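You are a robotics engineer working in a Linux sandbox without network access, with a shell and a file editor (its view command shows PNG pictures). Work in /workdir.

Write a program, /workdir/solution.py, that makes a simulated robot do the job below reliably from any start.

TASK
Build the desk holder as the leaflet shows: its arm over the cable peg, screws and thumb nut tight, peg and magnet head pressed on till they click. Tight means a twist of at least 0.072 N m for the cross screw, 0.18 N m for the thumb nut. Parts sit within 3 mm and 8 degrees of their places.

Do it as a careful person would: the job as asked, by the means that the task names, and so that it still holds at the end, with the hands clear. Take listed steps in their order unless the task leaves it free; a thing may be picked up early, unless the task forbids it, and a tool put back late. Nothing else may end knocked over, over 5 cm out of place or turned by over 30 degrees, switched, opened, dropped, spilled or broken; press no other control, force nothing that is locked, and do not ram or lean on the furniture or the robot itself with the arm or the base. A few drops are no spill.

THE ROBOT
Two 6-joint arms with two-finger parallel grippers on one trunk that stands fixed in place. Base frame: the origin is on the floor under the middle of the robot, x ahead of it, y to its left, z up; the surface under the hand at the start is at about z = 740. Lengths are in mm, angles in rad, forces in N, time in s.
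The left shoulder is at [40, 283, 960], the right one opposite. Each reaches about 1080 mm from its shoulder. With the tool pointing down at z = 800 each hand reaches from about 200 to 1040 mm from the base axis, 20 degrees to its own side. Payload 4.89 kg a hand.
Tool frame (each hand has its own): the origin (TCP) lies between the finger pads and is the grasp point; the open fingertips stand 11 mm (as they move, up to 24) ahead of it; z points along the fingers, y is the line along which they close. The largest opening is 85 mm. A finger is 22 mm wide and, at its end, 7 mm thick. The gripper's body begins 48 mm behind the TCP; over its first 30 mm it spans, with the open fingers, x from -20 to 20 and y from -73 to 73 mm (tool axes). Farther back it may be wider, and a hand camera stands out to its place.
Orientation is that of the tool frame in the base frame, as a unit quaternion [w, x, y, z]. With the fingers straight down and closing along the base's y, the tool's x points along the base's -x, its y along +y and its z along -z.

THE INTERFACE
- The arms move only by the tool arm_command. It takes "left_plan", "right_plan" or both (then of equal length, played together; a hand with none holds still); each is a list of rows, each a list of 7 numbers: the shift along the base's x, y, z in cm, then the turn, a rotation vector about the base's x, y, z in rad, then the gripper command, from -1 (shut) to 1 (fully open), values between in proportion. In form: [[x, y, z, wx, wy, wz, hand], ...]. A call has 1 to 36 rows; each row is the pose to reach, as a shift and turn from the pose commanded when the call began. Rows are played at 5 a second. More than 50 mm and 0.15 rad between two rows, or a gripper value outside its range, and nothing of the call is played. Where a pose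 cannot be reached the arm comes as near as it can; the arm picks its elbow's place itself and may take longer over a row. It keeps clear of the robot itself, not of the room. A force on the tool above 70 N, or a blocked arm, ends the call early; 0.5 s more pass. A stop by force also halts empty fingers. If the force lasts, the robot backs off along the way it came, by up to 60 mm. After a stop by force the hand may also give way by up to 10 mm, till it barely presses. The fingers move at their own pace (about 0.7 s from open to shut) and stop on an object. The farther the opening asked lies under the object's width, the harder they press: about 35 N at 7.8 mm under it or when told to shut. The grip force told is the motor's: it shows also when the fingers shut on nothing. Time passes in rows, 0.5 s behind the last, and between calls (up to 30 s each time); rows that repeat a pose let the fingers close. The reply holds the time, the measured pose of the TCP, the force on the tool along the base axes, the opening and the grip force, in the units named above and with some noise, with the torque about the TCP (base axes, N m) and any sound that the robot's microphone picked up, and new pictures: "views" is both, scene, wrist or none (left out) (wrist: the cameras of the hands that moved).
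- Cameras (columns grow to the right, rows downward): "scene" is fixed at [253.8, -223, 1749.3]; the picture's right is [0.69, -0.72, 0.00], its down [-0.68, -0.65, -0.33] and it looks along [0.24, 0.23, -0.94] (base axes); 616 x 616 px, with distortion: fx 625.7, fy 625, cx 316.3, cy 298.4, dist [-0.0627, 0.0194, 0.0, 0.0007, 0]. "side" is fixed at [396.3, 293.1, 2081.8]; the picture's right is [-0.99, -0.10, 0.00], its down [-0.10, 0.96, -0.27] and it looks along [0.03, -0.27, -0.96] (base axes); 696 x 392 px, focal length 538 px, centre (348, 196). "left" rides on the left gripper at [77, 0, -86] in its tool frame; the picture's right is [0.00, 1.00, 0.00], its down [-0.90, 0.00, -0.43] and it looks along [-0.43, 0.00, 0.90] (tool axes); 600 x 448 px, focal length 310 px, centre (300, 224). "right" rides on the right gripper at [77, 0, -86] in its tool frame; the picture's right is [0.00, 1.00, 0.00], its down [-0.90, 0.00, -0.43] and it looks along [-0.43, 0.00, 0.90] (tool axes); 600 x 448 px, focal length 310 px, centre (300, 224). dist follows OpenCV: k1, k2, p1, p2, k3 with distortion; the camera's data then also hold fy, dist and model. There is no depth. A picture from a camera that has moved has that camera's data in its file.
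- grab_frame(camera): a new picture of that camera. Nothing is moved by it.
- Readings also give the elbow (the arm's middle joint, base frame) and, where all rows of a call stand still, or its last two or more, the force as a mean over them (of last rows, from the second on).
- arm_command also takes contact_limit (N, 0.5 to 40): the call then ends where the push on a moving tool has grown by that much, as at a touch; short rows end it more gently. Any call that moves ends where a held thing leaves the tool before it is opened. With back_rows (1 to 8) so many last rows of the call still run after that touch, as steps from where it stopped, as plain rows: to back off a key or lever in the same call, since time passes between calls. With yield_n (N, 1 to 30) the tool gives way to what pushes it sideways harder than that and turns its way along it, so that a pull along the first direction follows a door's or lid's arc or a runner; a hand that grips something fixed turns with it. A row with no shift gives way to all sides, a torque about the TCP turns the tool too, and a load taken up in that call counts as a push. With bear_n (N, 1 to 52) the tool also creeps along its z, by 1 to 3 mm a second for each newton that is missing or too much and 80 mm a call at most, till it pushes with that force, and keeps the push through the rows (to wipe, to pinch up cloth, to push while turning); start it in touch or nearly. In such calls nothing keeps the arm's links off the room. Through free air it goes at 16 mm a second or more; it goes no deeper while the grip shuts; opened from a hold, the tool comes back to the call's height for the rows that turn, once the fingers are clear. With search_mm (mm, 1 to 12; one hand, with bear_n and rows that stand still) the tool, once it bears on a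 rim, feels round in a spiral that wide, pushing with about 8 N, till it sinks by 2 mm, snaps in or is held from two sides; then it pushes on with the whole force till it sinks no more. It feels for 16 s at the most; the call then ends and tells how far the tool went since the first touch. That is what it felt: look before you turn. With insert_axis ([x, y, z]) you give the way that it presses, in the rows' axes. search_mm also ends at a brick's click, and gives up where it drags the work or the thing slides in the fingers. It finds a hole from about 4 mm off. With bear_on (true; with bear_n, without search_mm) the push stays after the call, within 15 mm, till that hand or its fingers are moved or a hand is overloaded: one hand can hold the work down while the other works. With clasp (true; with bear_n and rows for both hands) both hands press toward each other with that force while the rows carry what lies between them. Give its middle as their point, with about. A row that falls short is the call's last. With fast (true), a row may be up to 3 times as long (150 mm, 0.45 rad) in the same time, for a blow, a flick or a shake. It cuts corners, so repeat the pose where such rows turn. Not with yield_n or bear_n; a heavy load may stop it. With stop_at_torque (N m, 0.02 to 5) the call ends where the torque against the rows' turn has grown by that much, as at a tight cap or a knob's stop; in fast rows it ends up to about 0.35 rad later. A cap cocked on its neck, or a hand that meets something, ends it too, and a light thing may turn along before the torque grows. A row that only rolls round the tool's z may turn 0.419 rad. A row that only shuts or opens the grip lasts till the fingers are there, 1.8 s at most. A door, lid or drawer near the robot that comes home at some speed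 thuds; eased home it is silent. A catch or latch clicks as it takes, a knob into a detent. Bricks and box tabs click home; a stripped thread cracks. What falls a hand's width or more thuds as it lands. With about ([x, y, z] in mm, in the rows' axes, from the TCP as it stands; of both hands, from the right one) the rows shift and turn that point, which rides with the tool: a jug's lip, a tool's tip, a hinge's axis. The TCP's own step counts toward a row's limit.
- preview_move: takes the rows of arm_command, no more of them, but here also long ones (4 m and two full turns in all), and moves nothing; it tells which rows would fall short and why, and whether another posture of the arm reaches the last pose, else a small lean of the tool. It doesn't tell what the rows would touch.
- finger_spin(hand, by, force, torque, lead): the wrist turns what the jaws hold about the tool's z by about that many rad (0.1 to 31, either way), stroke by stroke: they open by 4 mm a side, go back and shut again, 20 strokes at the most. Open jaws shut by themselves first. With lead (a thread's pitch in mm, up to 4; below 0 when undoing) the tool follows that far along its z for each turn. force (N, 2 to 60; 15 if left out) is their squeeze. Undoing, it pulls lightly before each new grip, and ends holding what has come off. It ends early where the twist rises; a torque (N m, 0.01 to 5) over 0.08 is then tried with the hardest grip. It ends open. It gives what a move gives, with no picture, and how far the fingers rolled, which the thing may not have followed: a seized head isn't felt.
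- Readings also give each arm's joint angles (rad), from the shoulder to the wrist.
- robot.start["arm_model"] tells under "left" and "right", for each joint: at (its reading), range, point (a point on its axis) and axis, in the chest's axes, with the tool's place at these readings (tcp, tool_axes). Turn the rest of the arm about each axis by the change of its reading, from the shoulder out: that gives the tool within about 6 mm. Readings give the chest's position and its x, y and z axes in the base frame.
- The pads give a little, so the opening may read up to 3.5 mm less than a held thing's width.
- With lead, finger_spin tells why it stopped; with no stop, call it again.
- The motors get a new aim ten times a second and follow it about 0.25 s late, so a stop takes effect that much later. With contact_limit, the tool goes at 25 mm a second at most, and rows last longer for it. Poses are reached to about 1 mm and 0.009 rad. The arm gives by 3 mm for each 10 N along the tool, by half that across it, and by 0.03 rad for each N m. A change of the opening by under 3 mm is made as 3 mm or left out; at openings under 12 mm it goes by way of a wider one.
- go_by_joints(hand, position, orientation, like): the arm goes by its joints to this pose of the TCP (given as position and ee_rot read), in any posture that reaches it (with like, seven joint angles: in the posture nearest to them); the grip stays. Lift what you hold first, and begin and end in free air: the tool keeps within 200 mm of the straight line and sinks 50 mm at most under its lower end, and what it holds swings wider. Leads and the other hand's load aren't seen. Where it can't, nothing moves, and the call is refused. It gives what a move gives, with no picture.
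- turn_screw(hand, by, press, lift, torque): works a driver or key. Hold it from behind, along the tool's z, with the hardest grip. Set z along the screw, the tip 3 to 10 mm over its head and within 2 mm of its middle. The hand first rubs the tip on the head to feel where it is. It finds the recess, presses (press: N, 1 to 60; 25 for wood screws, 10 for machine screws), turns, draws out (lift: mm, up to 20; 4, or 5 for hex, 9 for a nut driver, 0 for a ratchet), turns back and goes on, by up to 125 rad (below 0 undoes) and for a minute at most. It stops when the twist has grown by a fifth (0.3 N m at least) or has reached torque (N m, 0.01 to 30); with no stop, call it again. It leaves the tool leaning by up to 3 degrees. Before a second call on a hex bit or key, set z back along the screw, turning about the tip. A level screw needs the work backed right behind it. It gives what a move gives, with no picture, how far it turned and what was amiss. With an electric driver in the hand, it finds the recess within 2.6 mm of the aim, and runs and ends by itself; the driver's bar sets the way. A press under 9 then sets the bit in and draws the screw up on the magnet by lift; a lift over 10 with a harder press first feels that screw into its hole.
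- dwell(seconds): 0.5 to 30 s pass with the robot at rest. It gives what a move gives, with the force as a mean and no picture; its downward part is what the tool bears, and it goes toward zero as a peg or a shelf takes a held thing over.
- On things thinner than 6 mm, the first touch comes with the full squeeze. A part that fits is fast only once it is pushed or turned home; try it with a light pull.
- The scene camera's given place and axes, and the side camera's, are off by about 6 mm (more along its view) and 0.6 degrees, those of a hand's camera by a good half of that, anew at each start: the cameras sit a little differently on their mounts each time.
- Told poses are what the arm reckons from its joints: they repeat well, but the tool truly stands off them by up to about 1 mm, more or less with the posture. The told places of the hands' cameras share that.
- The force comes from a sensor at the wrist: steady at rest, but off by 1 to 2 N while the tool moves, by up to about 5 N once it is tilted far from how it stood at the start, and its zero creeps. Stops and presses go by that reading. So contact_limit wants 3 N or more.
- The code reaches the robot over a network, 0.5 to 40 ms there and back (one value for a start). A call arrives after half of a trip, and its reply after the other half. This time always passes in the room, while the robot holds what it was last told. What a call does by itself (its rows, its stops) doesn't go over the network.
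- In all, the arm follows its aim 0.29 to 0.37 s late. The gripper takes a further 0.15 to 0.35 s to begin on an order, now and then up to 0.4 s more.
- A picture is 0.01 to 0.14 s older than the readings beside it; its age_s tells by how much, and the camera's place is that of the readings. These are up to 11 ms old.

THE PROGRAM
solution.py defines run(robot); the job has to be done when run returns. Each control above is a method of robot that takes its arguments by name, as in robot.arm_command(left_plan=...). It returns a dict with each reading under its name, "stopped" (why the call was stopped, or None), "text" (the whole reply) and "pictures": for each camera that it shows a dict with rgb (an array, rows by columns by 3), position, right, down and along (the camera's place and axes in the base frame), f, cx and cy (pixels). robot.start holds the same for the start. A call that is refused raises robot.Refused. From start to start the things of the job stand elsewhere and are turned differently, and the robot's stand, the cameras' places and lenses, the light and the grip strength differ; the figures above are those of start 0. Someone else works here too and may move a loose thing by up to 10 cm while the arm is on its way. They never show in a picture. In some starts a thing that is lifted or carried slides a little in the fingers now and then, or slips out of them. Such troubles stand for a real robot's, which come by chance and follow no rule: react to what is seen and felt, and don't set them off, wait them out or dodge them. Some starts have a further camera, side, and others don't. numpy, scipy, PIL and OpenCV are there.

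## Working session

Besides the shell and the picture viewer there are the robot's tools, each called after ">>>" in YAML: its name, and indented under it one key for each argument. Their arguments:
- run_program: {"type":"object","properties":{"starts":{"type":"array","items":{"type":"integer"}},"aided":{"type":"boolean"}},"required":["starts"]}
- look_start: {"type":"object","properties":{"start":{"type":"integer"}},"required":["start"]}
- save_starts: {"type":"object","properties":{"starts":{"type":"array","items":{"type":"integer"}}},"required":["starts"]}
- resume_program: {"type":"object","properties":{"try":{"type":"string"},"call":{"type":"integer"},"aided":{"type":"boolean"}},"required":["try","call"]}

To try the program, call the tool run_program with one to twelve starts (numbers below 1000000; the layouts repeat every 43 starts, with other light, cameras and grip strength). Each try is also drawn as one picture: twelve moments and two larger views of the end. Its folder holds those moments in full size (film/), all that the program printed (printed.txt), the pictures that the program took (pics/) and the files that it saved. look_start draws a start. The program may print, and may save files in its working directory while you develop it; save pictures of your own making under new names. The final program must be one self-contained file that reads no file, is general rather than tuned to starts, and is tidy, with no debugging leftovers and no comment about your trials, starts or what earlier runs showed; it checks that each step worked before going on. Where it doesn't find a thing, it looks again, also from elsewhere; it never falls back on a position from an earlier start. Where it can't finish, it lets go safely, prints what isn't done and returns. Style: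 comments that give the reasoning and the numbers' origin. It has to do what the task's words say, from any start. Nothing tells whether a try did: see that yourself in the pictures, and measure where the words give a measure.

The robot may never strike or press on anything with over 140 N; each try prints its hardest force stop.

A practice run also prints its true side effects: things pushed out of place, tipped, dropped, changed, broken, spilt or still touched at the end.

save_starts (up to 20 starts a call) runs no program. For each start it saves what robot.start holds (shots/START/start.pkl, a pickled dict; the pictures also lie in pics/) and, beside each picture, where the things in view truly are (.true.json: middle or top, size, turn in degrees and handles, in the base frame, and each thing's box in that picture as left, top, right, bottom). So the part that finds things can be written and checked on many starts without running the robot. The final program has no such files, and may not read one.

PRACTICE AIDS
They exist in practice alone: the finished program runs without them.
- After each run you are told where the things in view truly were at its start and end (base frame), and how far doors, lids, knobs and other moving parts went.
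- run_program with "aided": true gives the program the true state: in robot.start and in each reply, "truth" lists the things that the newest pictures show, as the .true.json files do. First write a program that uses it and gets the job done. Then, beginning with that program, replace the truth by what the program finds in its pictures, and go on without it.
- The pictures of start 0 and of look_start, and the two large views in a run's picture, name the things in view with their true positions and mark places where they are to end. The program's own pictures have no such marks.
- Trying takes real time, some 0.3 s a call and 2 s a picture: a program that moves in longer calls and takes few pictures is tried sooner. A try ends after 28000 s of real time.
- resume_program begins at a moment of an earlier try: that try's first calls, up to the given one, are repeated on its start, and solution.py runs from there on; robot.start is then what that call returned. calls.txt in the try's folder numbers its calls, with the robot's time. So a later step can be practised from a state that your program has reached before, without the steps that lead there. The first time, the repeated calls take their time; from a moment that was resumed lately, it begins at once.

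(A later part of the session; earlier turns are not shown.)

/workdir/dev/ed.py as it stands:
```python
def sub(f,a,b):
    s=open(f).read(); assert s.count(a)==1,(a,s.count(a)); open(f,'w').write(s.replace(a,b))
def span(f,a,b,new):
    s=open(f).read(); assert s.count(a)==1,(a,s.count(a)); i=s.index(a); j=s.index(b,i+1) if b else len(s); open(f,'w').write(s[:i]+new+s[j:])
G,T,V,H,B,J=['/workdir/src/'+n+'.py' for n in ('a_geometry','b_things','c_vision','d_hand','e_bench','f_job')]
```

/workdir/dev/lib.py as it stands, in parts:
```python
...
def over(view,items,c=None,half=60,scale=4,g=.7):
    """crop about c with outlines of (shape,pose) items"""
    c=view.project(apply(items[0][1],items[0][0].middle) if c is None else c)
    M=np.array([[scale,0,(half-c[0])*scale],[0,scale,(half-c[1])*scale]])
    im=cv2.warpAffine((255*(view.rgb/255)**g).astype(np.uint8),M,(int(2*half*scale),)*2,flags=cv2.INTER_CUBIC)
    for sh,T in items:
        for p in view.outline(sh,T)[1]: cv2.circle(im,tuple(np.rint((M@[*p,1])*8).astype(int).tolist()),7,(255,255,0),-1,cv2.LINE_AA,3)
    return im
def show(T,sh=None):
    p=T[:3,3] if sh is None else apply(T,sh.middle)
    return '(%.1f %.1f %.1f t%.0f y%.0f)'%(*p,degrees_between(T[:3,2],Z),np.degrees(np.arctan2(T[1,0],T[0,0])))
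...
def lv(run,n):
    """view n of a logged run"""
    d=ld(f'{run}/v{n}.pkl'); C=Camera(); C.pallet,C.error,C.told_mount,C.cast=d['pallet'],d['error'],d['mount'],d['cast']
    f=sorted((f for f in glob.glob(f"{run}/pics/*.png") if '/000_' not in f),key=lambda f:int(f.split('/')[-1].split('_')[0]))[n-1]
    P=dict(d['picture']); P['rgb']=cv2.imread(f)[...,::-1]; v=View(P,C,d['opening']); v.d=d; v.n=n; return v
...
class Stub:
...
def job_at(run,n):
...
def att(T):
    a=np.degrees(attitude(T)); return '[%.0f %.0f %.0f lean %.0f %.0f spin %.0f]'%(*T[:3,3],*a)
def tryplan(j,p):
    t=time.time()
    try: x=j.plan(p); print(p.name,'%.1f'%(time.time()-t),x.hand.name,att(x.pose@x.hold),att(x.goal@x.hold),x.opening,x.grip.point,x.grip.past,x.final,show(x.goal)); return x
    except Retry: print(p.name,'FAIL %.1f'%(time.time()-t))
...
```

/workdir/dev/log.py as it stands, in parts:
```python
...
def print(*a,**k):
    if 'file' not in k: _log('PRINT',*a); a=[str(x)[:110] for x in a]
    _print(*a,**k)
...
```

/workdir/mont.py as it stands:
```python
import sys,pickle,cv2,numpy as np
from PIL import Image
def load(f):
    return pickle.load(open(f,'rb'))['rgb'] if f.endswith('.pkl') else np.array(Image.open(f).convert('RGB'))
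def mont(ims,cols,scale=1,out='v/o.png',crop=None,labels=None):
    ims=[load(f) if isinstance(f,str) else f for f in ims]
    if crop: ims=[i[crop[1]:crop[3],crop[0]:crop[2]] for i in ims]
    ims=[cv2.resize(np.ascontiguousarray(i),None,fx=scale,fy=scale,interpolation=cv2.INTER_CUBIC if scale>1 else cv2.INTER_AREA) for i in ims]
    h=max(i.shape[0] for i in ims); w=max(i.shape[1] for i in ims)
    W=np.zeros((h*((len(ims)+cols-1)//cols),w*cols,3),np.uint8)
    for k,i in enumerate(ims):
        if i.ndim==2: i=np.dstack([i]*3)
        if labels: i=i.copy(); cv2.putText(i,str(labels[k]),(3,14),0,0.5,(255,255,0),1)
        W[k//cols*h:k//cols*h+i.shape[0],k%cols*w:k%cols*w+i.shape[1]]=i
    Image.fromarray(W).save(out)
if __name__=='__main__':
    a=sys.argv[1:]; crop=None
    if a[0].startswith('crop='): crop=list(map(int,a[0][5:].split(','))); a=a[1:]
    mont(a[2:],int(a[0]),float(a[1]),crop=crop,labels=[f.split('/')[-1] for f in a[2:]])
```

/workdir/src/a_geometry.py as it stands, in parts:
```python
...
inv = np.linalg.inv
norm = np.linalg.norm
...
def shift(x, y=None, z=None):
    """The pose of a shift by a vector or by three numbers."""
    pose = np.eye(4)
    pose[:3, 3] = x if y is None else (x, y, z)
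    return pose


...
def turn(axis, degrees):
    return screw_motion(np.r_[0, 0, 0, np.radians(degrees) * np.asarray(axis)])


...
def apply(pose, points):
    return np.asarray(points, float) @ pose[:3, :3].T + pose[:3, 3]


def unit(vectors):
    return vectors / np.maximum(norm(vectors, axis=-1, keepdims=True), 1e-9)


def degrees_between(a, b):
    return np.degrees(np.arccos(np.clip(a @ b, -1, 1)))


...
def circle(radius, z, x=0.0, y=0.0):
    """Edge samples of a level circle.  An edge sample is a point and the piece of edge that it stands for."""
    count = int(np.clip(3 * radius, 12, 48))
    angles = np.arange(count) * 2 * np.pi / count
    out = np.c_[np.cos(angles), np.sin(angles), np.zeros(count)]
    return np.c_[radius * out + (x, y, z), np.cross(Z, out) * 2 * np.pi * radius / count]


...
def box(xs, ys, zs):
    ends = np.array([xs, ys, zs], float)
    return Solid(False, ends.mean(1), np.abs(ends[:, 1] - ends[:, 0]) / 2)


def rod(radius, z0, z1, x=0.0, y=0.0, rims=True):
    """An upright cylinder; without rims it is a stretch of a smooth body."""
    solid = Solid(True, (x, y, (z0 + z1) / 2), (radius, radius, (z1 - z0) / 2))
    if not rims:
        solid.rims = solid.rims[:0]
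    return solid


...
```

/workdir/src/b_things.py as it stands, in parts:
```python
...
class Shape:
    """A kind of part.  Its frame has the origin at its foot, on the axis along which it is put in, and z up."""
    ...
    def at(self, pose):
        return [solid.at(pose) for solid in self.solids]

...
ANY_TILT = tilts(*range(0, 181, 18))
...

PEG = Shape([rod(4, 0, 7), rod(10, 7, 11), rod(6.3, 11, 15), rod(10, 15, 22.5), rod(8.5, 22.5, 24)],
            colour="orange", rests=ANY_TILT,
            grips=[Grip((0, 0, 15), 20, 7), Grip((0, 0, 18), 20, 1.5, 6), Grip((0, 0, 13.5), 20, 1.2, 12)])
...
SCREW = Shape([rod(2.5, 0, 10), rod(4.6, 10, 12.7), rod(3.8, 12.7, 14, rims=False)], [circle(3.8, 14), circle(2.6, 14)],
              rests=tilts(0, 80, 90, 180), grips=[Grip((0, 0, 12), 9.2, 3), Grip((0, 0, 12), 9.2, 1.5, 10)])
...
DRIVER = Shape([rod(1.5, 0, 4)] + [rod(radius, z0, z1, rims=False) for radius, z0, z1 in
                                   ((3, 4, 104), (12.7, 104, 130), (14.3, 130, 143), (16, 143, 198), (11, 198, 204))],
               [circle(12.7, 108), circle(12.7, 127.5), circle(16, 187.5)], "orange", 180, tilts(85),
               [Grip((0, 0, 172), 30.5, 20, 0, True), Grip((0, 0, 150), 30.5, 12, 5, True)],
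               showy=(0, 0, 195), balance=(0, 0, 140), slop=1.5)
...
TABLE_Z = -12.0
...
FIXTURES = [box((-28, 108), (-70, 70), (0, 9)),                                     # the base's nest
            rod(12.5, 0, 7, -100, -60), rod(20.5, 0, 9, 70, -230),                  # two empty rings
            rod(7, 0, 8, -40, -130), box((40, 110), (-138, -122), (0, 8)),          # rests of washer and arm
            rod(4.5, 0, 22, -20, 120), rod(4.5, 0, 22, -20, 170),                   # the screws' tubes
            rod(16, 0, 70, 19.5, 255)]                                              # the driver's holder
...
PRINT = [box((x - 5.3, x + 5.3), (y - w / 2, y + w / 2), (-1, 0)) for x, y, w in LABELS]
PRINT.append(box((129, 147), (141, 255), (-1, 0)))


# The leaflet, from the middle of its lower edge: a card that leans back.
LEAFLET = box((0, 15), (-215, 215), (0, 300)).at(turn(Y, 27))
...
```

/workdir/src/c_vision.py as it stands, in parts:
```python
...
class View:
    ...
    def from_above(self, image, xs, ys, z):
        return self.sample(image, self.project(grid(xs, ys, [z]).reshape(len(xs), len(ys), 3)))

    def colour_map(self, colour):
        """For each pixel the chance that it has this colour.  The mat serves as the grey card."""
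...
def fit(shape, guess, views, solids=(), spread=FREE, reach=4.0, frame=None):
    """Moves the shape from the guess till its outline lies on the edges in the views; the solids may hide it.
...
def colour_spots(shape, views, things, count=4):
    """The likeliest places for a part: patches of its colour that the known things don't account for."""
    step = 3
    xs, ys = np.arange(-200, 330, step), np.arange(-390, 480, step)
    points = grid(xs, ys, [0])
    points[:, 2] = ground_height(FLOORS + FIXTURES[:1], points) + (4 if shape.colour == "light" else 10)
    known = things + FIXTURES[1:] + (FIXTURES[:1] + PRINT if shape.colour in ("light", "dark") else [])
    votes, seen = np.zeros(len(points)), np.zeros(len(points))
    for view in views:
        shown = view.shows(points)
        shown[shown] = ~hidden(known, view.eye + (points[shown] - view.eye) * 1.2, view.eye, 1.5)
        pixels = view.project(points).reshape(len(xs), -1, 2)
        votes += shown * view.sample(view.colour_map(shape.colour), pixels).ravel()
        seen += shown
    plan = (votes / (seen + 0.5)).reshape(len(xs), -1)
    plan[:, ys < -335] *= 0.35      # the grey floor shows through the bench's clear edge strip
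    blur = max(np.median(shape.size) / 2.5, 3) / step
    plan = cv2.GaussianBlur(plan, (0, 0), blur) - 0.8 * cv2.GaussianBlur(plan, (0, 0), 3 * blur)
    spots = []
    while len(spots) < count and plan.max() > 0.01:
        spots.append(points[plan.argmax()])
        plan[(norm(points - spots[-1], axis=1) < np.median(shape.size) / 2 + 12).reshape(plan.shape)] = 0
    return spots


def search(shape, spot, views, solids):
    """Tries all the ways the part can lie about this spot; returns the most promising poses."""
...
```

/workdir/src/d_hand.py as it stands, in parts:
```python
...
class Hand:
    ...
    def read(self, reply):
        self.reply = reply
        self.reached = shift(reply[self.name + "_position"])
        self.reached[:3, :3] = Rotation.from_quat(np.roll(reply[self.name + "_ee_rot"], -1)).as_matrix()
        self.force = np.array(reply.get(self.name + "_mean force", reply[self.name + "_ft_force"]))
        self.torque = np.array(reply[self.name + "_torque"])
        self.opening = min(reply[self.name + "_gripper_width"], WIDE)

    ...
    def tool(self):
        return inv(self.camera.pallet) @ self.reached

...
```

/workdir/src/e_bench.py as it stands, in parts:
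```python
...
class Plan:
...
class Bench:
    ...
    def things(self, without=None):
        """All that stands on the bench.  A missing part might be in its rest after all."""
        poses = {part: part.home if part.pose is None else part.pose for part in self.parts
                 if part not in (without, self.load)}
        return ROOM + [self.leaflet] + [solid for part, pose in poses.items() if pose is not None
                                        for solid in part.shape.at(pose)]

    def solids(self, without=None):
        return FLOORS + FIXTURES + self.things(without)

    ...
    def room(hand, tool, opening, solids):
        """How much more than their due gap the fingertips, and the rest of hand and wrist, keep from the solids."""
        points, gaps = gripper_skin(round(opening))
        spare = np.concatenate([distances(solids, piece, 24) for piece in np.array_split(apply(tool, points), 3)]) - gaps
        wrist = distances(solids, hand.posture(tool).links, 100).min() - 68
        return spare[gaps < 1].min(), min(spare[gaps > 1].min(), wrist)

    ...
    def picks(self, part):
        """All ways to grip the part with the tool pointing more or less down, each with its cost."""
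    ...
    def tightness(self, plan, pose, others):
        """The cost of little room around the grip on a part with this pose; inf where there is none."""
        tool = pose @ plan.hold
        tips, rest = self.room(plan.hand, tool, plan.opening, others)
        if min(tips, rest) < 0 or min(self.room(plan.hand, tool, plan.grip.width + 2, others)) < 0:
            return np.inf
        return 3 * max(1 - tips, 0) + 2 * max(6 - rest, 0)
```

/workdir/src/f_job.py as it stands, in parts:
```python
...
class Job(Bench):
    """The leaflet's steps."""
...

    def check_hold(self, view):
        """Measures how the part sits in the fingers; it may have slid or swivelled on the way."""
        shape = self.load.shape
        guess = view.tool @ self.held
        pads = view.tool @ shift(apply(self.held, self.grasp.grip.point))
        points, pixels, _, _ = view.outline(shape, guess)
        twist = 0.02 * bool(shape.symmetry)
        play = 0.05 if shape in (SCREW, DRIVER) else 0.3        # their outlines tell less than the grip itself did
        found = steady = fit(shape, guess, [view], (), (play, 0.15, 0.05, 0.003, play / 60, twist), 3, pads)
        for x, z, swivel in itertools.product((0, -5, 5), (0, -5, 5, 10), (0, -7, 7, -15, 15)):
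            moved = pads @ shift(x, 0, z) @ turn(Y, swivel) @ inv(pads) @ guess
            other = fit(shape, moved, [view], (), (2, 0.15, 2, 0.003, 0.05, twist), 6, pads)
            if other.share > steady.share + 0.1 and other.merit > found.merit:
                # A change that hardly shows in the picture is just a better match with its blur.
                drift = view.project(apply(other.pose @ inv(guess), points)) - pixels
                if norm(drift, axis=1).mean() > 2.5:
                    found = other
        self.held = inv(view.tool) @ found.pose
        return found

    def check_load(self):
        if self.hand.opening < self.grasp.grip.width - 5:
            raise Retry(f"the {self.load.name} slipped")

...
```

View /workdir/v/o.png

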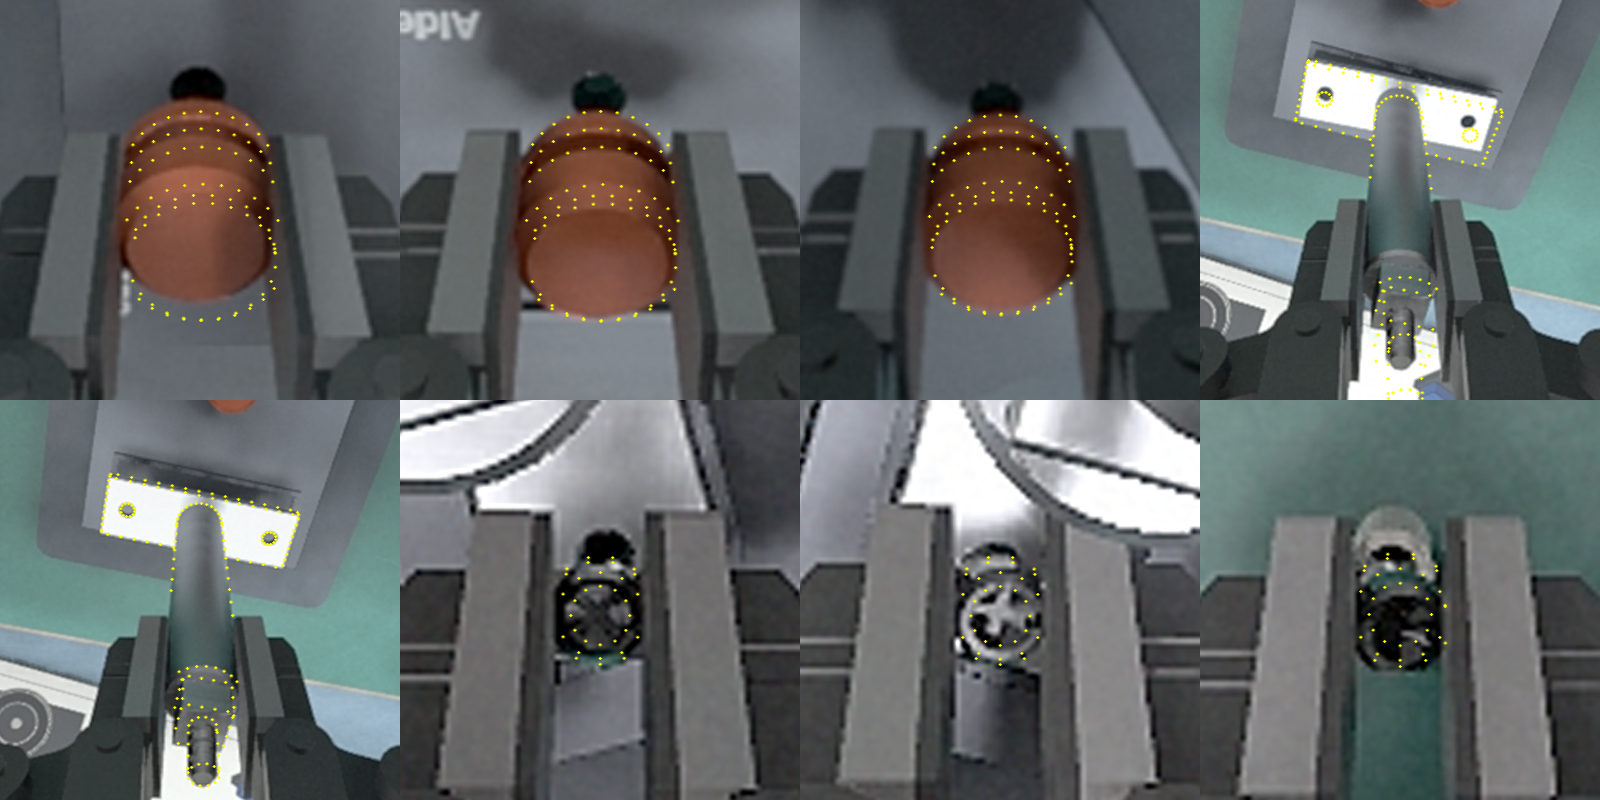

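```bash
cd /workdir
cat > /tmp/t.py <<'E'
exec(open('dev/lib.py').read())
import traceback
j,v=job_at('runs/017_start2',28)
print([show(p.pose) for p in j.parts if p.pose is not None])
j,v=job_at('runs/017_start6',31)
print(show(j.peg.pose)); 
others=j.solids(j.peg); n=0; ok=[]
for c,p in j.picks(j.peg):
    n+=1
    if c<np.inf and j.tightness(p,p.pose,others)<np.inf: ok.append((c,p))
print(n,len(ok)); ok.sort(key=lambda x:x[0])
for c,p in ok[:5]: print(c,att(p.pose@p.hold),p.opening,p.grip, j.room(p.hand,p.pose@p.hold,p.opening,PEG.at(p.pose)))
tryplan(j,j.peg)
E
python3 /tmp/t.py; grep -A12 "check_hold v27" runs/017_start2/log.txt | cut -c1-200;  grep -A14 "pick .screw. v28" runs/017_start8/log.txt | cut -c1-200; grep -B2 -A3 "^ *1[0-9][0-9] .*" runs/017_start2/calls.txt | sed -n 8,30p | cut -c1-150
```

```text
['(11.8 -0.3 2.0 t0 y0)', '(65.0 -0.3 9.0 t0 y0)', '(64.1 28.9 11.2 t0 y75)', '(-20.0 170.0 12.0 t0 y0)', '(19.5 255.0 0.0 t0 y0)', '(-114.1 49.1 0.0 t0 y67)', '(100.5 -130.0 8.0 t0 y0)', '(-40.0 -130.0 8.0 t0 y0)', '(-83.1 -191.1 0.0 t0 y100)', '(23.7 -193.4 0.0 t0 y80)']
(23.0 -105.8 10.7 t91 y-178)
1632 0
cable peg FAIL 3.5
  161 check_hold v27 d [-0.01 -0.01 -0.01] [-0. -0. -0.] fit(65.4 29.0 28.3 t0.4 y75.3) s0.44 m29
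  161 track [column [v27]] -> None [fit(39.9 0.1 0.0 t0.0 y0.0) s0.78 m300 fit(65.0 -0.3 9.0 t0.0 y0.4) s0.74 m553]
  164    home_in err [-0.5   0.08 -0.51] [2.33 4.68 0.22]
  166 lower [] -> 0.68 
  169 !! measure Retry there is no room for the hand v27 [fit(64.2 24.2 22.1 t15.0 y75.4) s0.13 m-13 fit(62.8 18.5 21.9 t14.8 y75.2) s0.16 m-11 fit(39.9 0.1 0.0 t0.0 y0.0) s0.78 m300 fit(65.0 -0.3 9.0
  169 PRINT Starting over with setting the first screw in: there is no room for the hand
  176 inspect [screw] -> fit(62.2 30.4 9.6 t12.5 y75.2) s0.55 m77 v29
  176 plan [screw] -> plan right pick[64 36 42 lean -17 -1 spin 122] put[62 38 42 lean -24 -7 spin 105] open23 grip(0, 0, 12)/3 final=1 v29
  189    home_in err [ 0.06  0.13 -0.7 ] [ 3.8   3.86 -2.83]
  192 pick [screw] -> None v30 (62.7 29.7 9.6 t12.5 y119.6) w9.1
  195 check_hold v31 d [ 5.22 -0.04 -5.56] [-0.01 -1.14 -0.  ] fit(65.3 25.3 35.4 t1.3 y105.3) s0.63 m63
  195 PRINT Starting over with setting the first screw in: the screw has shifted too far in the fingers
  202 check_hold v32 d [-1.82 -0.1  -5.92] [ -0.01 -14.9    0.  ] fit(-21.3 123.6 39.9 t14.9 y105.4) s0.52 m45
105 148.2 s preview_move
106 150.4 s arm_command
107 150.4 s grab_frame
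108 151.8 s arm_command
109 152.9 s arm_command
110 153.9 s arm_command
111 155.7 s arm_command
112 157.8 s arm_command
113 161.0 s arm_command
114 161.0 s grab_frame
115 162.9 s arm_command
116 164.2 s arm_command
117 166.0 s arm_command
118 167.7 s arm_command
119 169.1 s arm_command
120 169.2 s preview_move
121 169.2 s preview_move
122 172.3 s arm_command
123 172.3 s grab_frame
124 172.4 s preview_move
125 175.9 s arm_command
126 175.9 s grab_frame
127 179.9 s preview_move
```

```bash
cd /workdir && cat > /tmp/t.py <<'E'
exec(open('dev/lib.py').read())
j,v=job_at('runs/017_start6',31)
print([(p.name,show(p.pose)) for p in j.parts if p.pose is not None])
ims=[over(v,[(p.shape,p.pose) for p in j.parts if p.pose is not None],None,150,1.6)]
v=lv('runs/017_start6',12); j,_=job_at('runs/017_start6',14)
ims.append(over(v,[(p.shape,p.pose) for p in j.parts if p.pose is not None],(50,-180,0),150,1.6))
for n in (37,38,35,36):
    v=lv('runs/017_start1',n); print(v.eye); ims.append(over(v,[],(1,123,7),40,6))
mont(ims,3)
E
python3 /tmp/t.py; grep "candidates" runs/017_start6/log.txt | head -5 | cut -c1-260
```

```text
[('cable peg', '(23.0 -105.8 10.7 t91 y-178)'), ('column', '(81.3 191.1 0.0 t0 y85)'), ('screw', '(-20.0 120.0 12.0 t0 y0)'), ('screw', '(-20.0 170.0 12.0 t0 y0)'), ('screwdriver', '(19.5 255.0 0.0 t0 y0)'), ('foot cover', '(-115.4 53.2 0.0 t0 y86)'), ('arm', '(100.5 -130.0 8.0 t0 y0)'), ('washer', '(-40.0 -130.0 8.0 t0 y0)'), ('thumb nut', '(93.2 -204.6 0.0 t0 y-0)'), ('magnet head', '(144.5 -297.4 0.0 t0 y0)')]
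[ -57.05 -190.38  433.32]
[ -18.93 -170.03  411.41]
[ 19.03 -70.5  207.02]
[-85.51  80.73 143.16]
   46 candidates [column [v6 v7 v12 v13]] -> [fit(81.3 191.1 0.0 t0.0 y85.1) s0.77 m781] v13
   46 candidates [foot cover [v6 v7 v12 v13]] -> [fit(-115.4 53.2 0.0 t0.0 y86.0) s0.79 m369] v13
   46 candidates [magnet head [v6 v7 v12 v13]] -> [fit(144.5 -297.4 0.0 t0.0 y0.0) s0.80 m310] v13
   46 candidates [cable peg [v6 v7 v12 v13]] -> [fit(26.9 -296.1 27.2 t161.2 y80.0) s0.57 m110 fit(26.3 -296.4 27.3 t162.3 y120.0) s0.57 m110 fit(57.7 317.7 12.8 t160.8 y-120.0) s0.55 m20 fit(33.3 323.2 -2.9 t90.4 y-7.2) s0.25 m1] v13
   46 candidates [thumb nut [v6 v7 v12 v13]] -> [fit(93.2 -204.6 0.0 t0.0 y-0.0) s0.77 m222] v13
```

View /workdir/v/o.png

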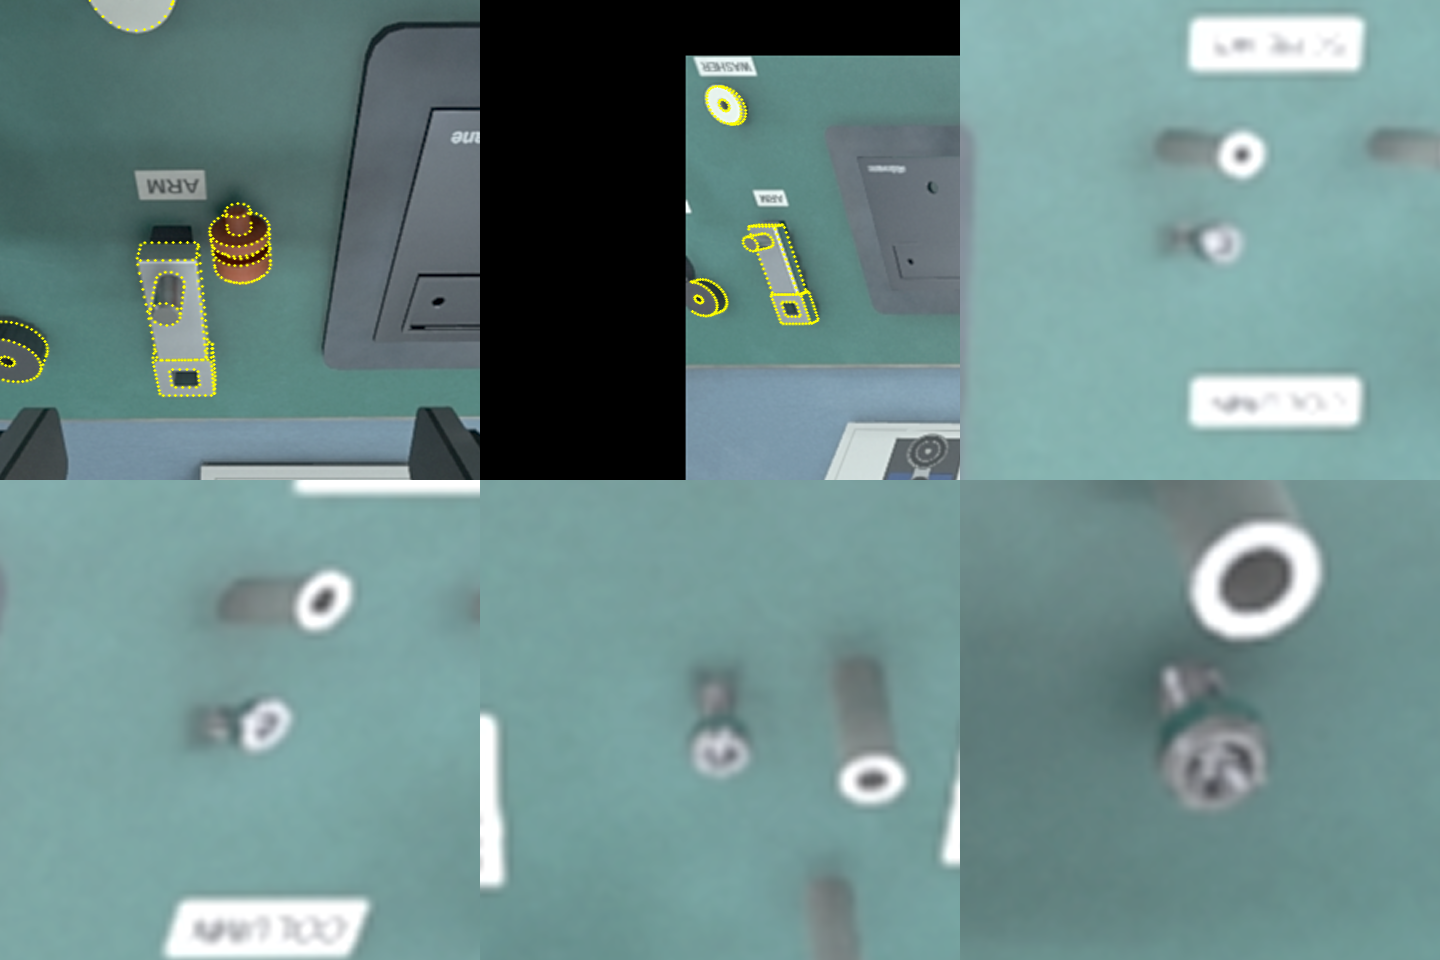

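```bash
cd /workdir && cat > /tmp/t.py <<'E'
exec(open('dev/lib.py').read())
j,_=job_at('runs/017_start1',40)
vs=[lv('runs/017_start1',n) for n in (37,38,39,40)]
xs,ys=np.arange(-200,330,1.),np.arange(-390,400,1.)
ims=[vs[0].from_above(vs[0].rgb,xs,ys,0).astype(np.uint8),vs[2].from_above(vs[2].rgb,xs,ys,0).astype(np.uint8)]
for v in (vs[0],vs[2]):
    m=1-v.colour_map('mat')-v.colour_map('table'); ims.append(np.dstack([255*v.from_above(m,xs,ys,0),255*v.from_above(v.colour_map('light'),xs,ys,0),255*v.from_above(v.colour_map('dark'),xs,ys,0)]).clip(0,255).astype(np.uint8))
print(colour_spots(SCREW,vs,j.things(j.screws[1]),10))
mont(ims,2)
E
python3 /tmp/t.py
```

```text
[array([-158.,    9.,    4.]), array([-158.,   69.,    4.]), array([160.,  39.,  -8.]), array([160.,  69.,  -8.]), array([160., -54.,  -8.]), array([160., 108.,  -8.]), array([160.,  87.,  -8.]), array([-158.,  207.,    4.]), array([160., 126.,  -8.]), array([-158., -162.,    4.])]
```

View /workdir/v/o.png

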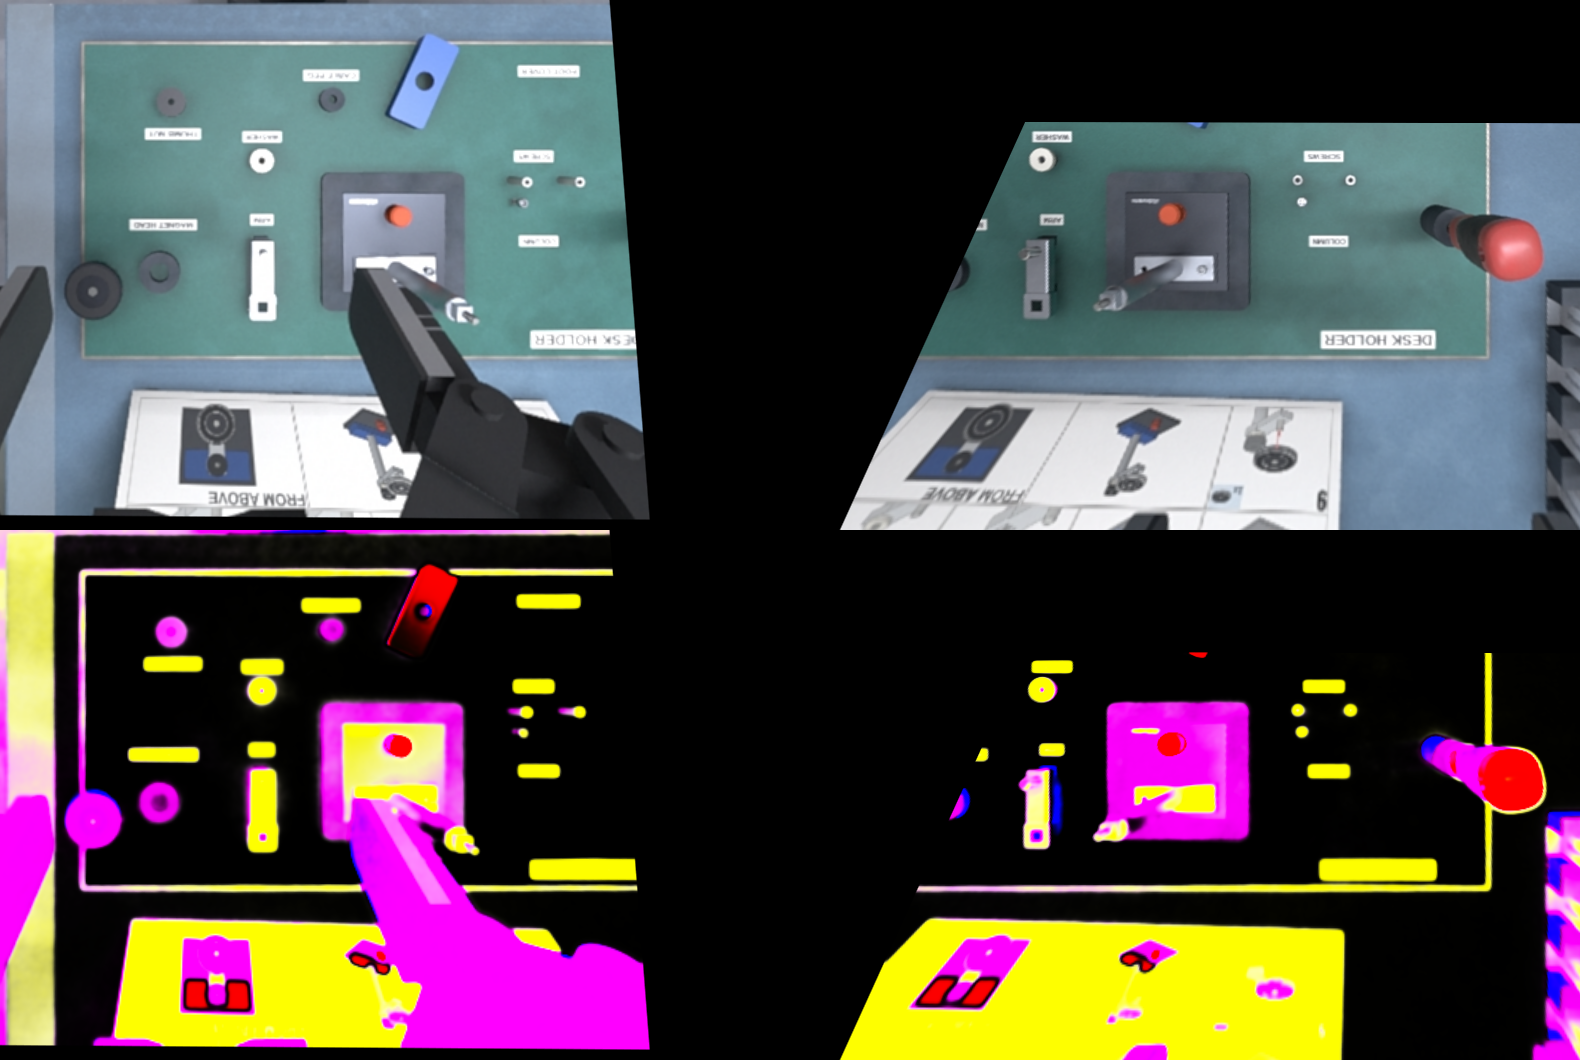

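```bash
cd /workdir && ./lg 017 0 "tightening the screws #" 200 200 | grep -v -E "feel|track|inspect" | cut -c1-185
```

```text
  254 ===== tightening the screws #170 cpu 33
  260 plan [screwdriver] -> plan right pick[18 255 176 lean -0 -1 spin -0] put[66 29 198 lean 0 0 spin -1] open44 grip(0, 0, 172)/20 final=1 v41
  276 pick [screwdriver] v42 (19.5 254.8 0.0 t0.6 y0.1) w29.2
  280 check_hold v43 d [-0.01 -0.5  -0.  ] [ 0.16 -0.   -0.  ] fit(26.1 20.7 40.9 t0.2 y-0.5) s0.71 m130
  280 find_tip v43 -0.5 held [  0.46  -0.5  175.91]
  283 check_hold v44 d [ 0.01 -0.25 -0.  ] [0.08 0.   0.01] fit(66.7 28.9 39.4 t0.0 y-0.5) s0.68 m122
  346    #194 turn_scre {} p [600.2, -2.4, 951.1] F [-0.8, 0.2, -1.3] T 0.0 w 29.2 ['turned: 10.524']
  346    screw in tool [  0.47   0.9  177.29] [65 28 199 lean 0 0 spin -103]
  401    #199 turn_scre {} p [600.4, -2.6, 950.1] F [-0.3, -0.2, -0.4] T -0.01 w 29.2 ['turned: 1.92']
  401    screw in tool [  0.99   0.67 176.29] [65 28 198 lean 0 0 spin -114]
  457    #204 turn_scre {} p [601.1, -2.0, 949.2] F [-0.7, -0.1, -1.3] T -0.02 w 29.2 ['turned: 3.159']
  457    screw in tool [  1.36   0.97 175.38] [66 28 197 lean -0 0 spin -118]
  514    #209 turn_scre {} p [600.7, -2.1, 948.3] F [-0.4, 0.1, -1.4] T -0.01 w 29.2 ['turned: 2.967']
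  514    screw in tool [  1.56   1.39 174.48] [66 28 196 lean -0 0 spin -112]
  543    #214 turn_scre {} p [601.7, -1.4, 942.4] F [-0.3, -0.5, 1.3] T -0.01 w 29.2 ['turned: 0.035', 'stopped: the twist has grown']
  543    screw in tool [  0.04   0.21 168.59] [67 29 191 lean -0 0 spin -25]
  569 check_hold v45 d [ 0.01  0.43 -0.01] [-0.12  0.01 -0.01] fit(26.9 -19.6 41.3 t0.1 y-0.0) s0.72 m134
  569 find_tip v45 1.0 held [ -0.03  -0.33 175.91]
  572 check_hold v46 d [-0.    0.06 -0.01] [-0.02  0.    0.  ] fit(65.9 -29.0 38.6 t0.3 y-0.0) s0.73 m137
  641    #245 turn_scre {} p [598.6, -60.8, 950.7] F [0.0, -0.4, -1.4] T -0.01 w 29.2 ['turned: 14.224']
  641    screw in tool [  2.     1.09 176.92] [64 -31 199 lean 0 -0 spin -101]
  699    #250 turn_scre {} p [598.9, -60.7, 950.0] F [-0.4, -0.5, -0.6] T -0.01 w 29.2 ['turned: 1.92']
  699    screw in tool [  2.33   0.36 176.22] [64 -31 198 lean -0 -0 spin -119]
  757    #255 turn_scre {} p [598.9, -60.3, 948.8] F [-0.4, -0.6, -1.0] T -0.02 w 29.2 ['turned: 2.967']
  757    screw in tool [  1.62   0.55 175.02] [64 -30 197 lean 0 -0 spin -113]
  803    #260 turn_scre {} p [598.8, -59.8, 942.0] F [-0.1, -0.2, 0.7] T 0.02 w 29.2 ['turned: 4.119', 'stopped: the twist has grown']
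  803    screw in tool [  1.86   0.22 168.22] [64 -30 190 lean -0 -1 spin -86]
  831 check_hold v47 d [ 0.   -0.   -0.01] [-0.01  0.    0.01] fit(19.4 255.3 83.7 t0.2 y0.2) s0.67 m120
  846 set_down [] 
  859 measure [screw] -> -3.96 fit(65.7 29.0 4.0 t0.3 y-0.4) s0.61 m62
  865 measure [screw] -> -3.49 fit(65.6 -28.8 4.5 t0.1 y-0.4) s0.61 m109
  865 ===== sliding the foot cover on #307 cpu 39
  870 plan [foot cover] -> plan right pick[-59 -21 29 lean -5 25 spin 11] put[66 42 37 lean -25 0 spin 90] open49 grip(33, 0, 9)/2.5 final=1 v55
  884 pick [foot cover] v56 (-100.4 -28.5 0.5 t0.0 y10.8) w34.7
  890 check_hold v57 d [-0.04 -0.03  0.05] [-0.   -0.09 -0.12] fit(65.4 -0.0 149.4 t0.0 y89.6) s0.84 m382
  905    #327 {cl: 4} p [600.3, 11.7, 789.8] F [-1.7, -0.9, 2.5] T 0.09 w 34.7 ['touch']
  907    #328 {'bear_n': 4, ax} p [600.2, 11.8, 789.5] F [-1.4, -0.2, 3.7] T 0.1 w 34.7 []
  916 measure [foot cover] -> 0.68 fit(65.3 0.7 9.7 t1.1 y90.2) s0.81 m563
  916 ===== setting the arm on #336 cpu 44
  921 plan [arm] -> plan right pick[101 -130 33 lean 0 0 spin 0] put[65 0 139 lean 0 0 spin -0] open38 grip(0, 0, 5)/4 final=1 v61
  932 pick [arm] v62 (100.6 -129.8 8.0 t0.0 y0.0) w23.9
  936 check_hold v63 d [0.06 0.02 0.01] [0.06 0.22 0.14] fit(65.4 0.5 149.5 t0.8 y-0.4) s0.64 m353
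  952 measure [arm] -> -0.62 fit(66.2 0.5 114.8 t3.0 y-0.2) s0.70 m627
  952 ===== setting the washer on #363 cpu 46
  958 plan [washer] -> plan right pick[-40 -130 32 lean 0 0 spin 0] put[65 0 150 lean 0 0 spin -0] open36 grip(0, 0, 2)/2.2 final=1 v67
  968 pick [washer] v68 (-39.8 -129.9 8.0 t0.0 y0.0) w22.0
  972 check_hold v69 d [-0.31  0.04 -0.  ] [0.01 0.05 0.  ] fit(64.7 0.4 149.0 t0.0 y-0.0) s0.68 m99
  986 measure [washer] -> 1.04 fit(64.7 0.0 125.0 t1.7 y-0.4) s0.67 m174
  986 ===== screwing the thumb nut tight #390 cpu 47
  994 plan [thumb nut] -> plan right pick[-136 -157 27 lean 0 -0 spin -55] put[65 0 155 lean 0 0 spin -45] open41 grip(0, 0, 9)/6 final=1 v73
 1005 pick [thumb nut] v74 (-135.8 -156.8 0.0 t0.0 y-55.4) w26.8
 1010 check_hold v75 d [-0.28  0.07 -0.01] [ 0.01 -0.21 -0.  ] fit(65.2 0.6 148.9 t0.3 y-45.3) s0.67 m119
 1014    #410 {cl: 4} p [600.1, -29.9, 913.2] F [-0.4, -0.9, 0.9] T -0.01 w 26.5 ['touch']
 1016    #411 {'bear_n': 4} p [600.1, -29.9, 913.2] F [-1.0, -1.0, 3.2] T -0.02 w 26.5 []
 1081    #412 finger_sp {} p [600.5, -30.0, 911.2] F [-1.0, -0.1, 0.5] T 0.02 w 40.0 ['fingers rolled: 17.104', 'strokes: 6']
 1147    #413 finger_sp {} p [600.0, -30.8, 909.0] F [-0.3, 0.2, 0.1] T 0.0 w 39.2 ['fingers rolled: 15.708', 'strokes: 6']
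 1185    #414 finger_sp {} p [600.8, -30.1, 908.7] F [-1.4, -0.1, 0.8] T 0.0 w 39.2 ['fingers rolled: 5.515', 'strokes: 4', 'stopped: the twist at the wrist rose to the torque asked for
 1194 measure [thumb nut] -> 0.27 fit(65.2 0.7 128.3 t1.8 y0.5) s0.78 m283
 1194 ===== pressing on the magnet head #422 cpu 50
 1200 plan [magnet head] -> plan right pick[56 -281 26 lean 0 0 spin -59] put[12 -0 157 lean 0 0 spin -44] open69 grip(0, 0, 13)/7 final=1 v79
 1211 pick [magnet head] v80 (55.2 -281.1 0.0 t0.0 y-59.0) w55.3
 1216 check_hold v81 d [-0.21 -0.13 -0.01] [-0.03 -0.29 -0.  ] fit(11.9 0.0 154.1 t0.1 y-44.1) s0.58 m277
 1222    #441 {cl: 4} p [548.2, -29.4, 914.8] F [-0.4, 0.3, 0.4] T 0.02 w 55.3 ['touch']
 1223    #442 {'bear_n': 4} p [548.1, -29.4, 914.8] F [-0.8, -0.2, 3.0] T 0.03 w 55.3 []
 1227    #443 {'bear_n': 22, 'search_mm': 4} p [548.1, -29.5, 908.7] F [0.3, 0.1, 2.2] T 0.01 w 55.3 ['went: [0.0, 0.1, -5.7]', 'heard: snap', 'it sank and bears again, or is held from 
 1228    #444 {'bear_n': 22} p [548.1, -29.5, 908.7] F [-4.6, -2.5, 21.4] T 0.0 w 55.3 []
 1237 measure [magnet head] -> 0.92 fit(12.7 1.0 131.9 t2.1 y-0.1) s0.68 m552
 1237 ===== taking the hand away #452 cpu 54
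 1241 end cpu 54
```

```bash
cd /workdir && cat > dev/holds.py <<'E'
import re
NAMES={'cable peg':0,'column':1,'screw':2,'screwdriver':4,'foot cover':5,'arm':6,'washer':7,'thumb nut':8,'magnet head':9}
def holds(pattern):
    out=[]
    for r in sorted(glob.glob(pattern)):
        first=False
        for l in open(r+'/log.txt'):
            if m:=re.search(r'plan \[(.*?)\] -> .*open(\d+) grip\((.*?)\)/([\d.]+)',l): name,pt,past=m[1],eval(m[3]),float(m[4]); first=True
            elif first and (m:=re.search(r'check_hold v(\d+)',l)):
                first=False; out.append((r,int(m[1]),name,pt,past))
    return out
def test(pattern,only=None,thr=1.2):
    j=Job(Stub())
    for r,n,name,pt,past in holds(pattern):
        if only and name not in only: continue
        v=lv(r,n); p=j.parts[NAMES[name]]; j.load=p; j.held=v.d['held']
        g=min(p.shape.grips,key=lambda g:norm(np.subtract(g.point,pt))+abs(g.past-past))
        j.grasp=Plan(None,None,None,g,0); T0=v.tool@j.held
        ts=[t for t in (v.d['truth'] or []) if t['name'].endswith(name)]
        if not ts: continue
        m0=apply(T0,p.shape.middle); t=min(ts,key=lambda t:norm(apply(inv(v.camera.pallet),t['centre'])-m0)); c=apply(inv(v.camera.pallet),t['centre'])
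        f=j.check_hold(v); m1=apply(f.pose,p.shape.middle)
        if name=='screwdriver': c=m0+(0,0,c[2]-m0[2])
        if norm(c-m0)>thr or norm(m1-m0)>thr*.7: print(r[5:],n,name,'true',(c-m0).round(1),t['tilt'],'fit',(m1-m0).round(1),'t %.0f->%.0f s%.2f'%(degrees_between(T0[:3,2],Z),degrees_between(f.pose[:3,2],Z),f.share))
E
cat > /tmp/t.py <<'E'
exec(open('/workdir/dev/ed.py').read())
sub(T,'''PEG = Shape([rod(4, 0, 7), rod(10, 7, 11), rod(6.3, 11, 15), rod(10, 15, 22.5), rod(8.5, 22.5, 24)],
            colour="orange", rests=ANY_TILT,''','''PEG = Shape([rod(4, 0, 7), rod(10, 7, 11), rod(6.3, 11, 15), rod(10, 15, 22.5, rims=False),
             rod(8.5, 22.5, 24, rims=False)], [circle(10, 15), circle(8.5, 24)], "orange", rests=ANY_TILT,''')
sub(T,'''PRINT.append(box((129, 147), (141, 255), (-1, 0)))

''','''PRINT.append(box((129, 147), (141, 255), (-1, 0)))
RIM = ([box((side * 158, side * 160), (-310, 310), (TABLE_Z, 0)) for side in (-1, 1)]      # the pallet's pale edge
       + [box((-160, 160), (side * 308, side * 310), (TABLE_Z, 0)) for side in (-1, 1)])
''')
sub(V,"(FIXTURES[:1] + PRINT if","(FIXTURES[:1] + PRINT + RIM if")
span(J,'''    def check_hold(self, view):''','''    def check_load(self):''','''    def check_hold(self, view):
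        """Measures how the part sits in the fingers: its weight may have made it slide, swivel or lag in a turn."""
        shape, grip = self.load.shape, self.grasp.grip
        guess = view.tool @ self.held
        pads = shift(apply(guess, grip.point))      # y along the jaws, z as nearly up as their faces allow
        across = unit(np.cross(view.tool[:3, 1], Z))
        pads[:3, :3] = np.c_[across, view.tool[:3, 1], np.cross(across, view.tool[:3, 1])]
        may_spin = bool(shape.symmetry and not grip.flat)
        lopsided = abs(apply(inv(pads) @ guess, shape.balance)[0]) > 4
        play = 0.05 if shape in (SCREW, DRIVER) else 0.3        # their outlines tell less than the grip itself did
        found = fit(shape, guess, [view], (), (play, 0.15, play, 0.003, play / 60, 0.02 * may_spin), 3, pads)
        # Each further kind of change must explain the picture clearly better.
        for swivels, margin in (([0], 0.06), ((-24, -16, -8, 0, 8, 16, 24), 0.05 if lopsided else 0.2)):
            spread = (0.5, 0.15, 1.5, 0.003, 0.05 if len(swivels) > 1 else 0.005, 0.04 * may_spin)
            changes = itertools.product((0, 3, 6, 9, 13), swivels, (-7, 0, 7) if may_spin else [0])
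            other = max((fit(shape, pads @ shift(0, 0, -slide) @ turn(Y, swivel) @ inv(pads) @ guess @ turn(Z, spin),
                             [view], (), spread, 5, pads) for slide, swivel, spin in changes), key=lambda f: f.merit)
            if other.share > found.share + margin:
                found = other
        self.held = inv(view.tool) @ found.pose
        return found

''')
exec(open('dev/lib.py').read()); exec(open('dev/holds.py').read())
print(len(holds('runs/01[4-7]*'))); test('runs/01[4-7]*')
E
time python3 /tmp/t.py
```

```text
74
015_start10 35 screw true [ 0.1 -0.1  0.4] 0 fit [ 0.1 -0.3 -5.6] t 0->0 s0.47
015_start3 13 cable peg true [-1.  -1.4 -0.5] 1 fit [-0.   0.1 -0.1] t 0->0 s0.50
015_start4 22 cable peg true [0.2 0.3 0.7] 1 fit [ 0.1 -0.2 -5.8] t 0->0 s0.70
015_start7 17 cable peg true [-0.5 -0.7  1. ] 0 fit [ 0.   0.  -0.1] t 0->0 s0.53
016_start10 17 cable peg true [-0.5 -0.5  1.1] 0 fit [ 0.  -0.4  0.2] t 0->0 s0.57
016_start10 29 screw true [ 0.2 -0.5  0.4] 1 fit [ 0.1  0.2 -5.3] t 0->0 s0.48
016_start11 46 screw true [-0.1  0.1  0.2] 0 fit [ 0.1 -0.2 -8.5] t 0->0 s0.57
016_start11 84 screwdriver true [0.  0.  4.8] 87 fit [ 0.  -0.1  3.5] t 0->0 s0.77
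016_start22 17 cable peg true [ 0.1 -1.1 -0.5] 92 fit [-0.2  0.4  0.6] t 90->94 s0.61
016_start7 17 cable peg true [-0.4  0.3  1.3] 1 fit [0.1 0.1 0. ] t 0->0 s0.53
016_start7 29 screw true [0.6 0.5 0.6] 1 fit [0.1 0.4 0.9] t 0->0 s0.38
017_start0 57 foot cover true [-0.2  0.1 -1.2] 0 fit [ 0.1  0.  -0.2] t 0->0 s0.84
017_start1 29 screw true [-0.1 -0.5  1.4] 0 fit [ 0.1 -0.  -0. ] t 0->0 s0.55
017_start2 13 cable peg true [ 0.2 -0.3  1.5] 1 fit [-0.  -0.  -0.2] t 0->0 s0.66
017_start2 21 column true [-0.5  1.1  0.3] 0 fit [-0.2 -0.1 -0.2] t 0->0 s0.62
017_start2 27 screw true [-0.2  1.4  0.5] 0 fit [0. 0. 0.] t 0->0 s0.44
017_start5 17 cable peg true [-0.5  1.5 -2.8] 0 fit [-0.2 -0.3 -3. ] t 0->0 s0.60
017_start5 29 column true [-0.8  0.2 -8. ] 0 fit [ 0.2 -0.3 -9.2] t 0->0 s0.66
017_start5 36 column true [ 1.2  2.4 -0.3] 4 fit [0.3 0.  0. ] t 0->0 s0.61
017_start8 43 screw true [ 0.5  1.6 -0.8] 14 fit [-0.1  0.3  0.2] t 0->0 s0.52
real	0m41.827s
user	0m41.557s
sys	0m0.204s
```

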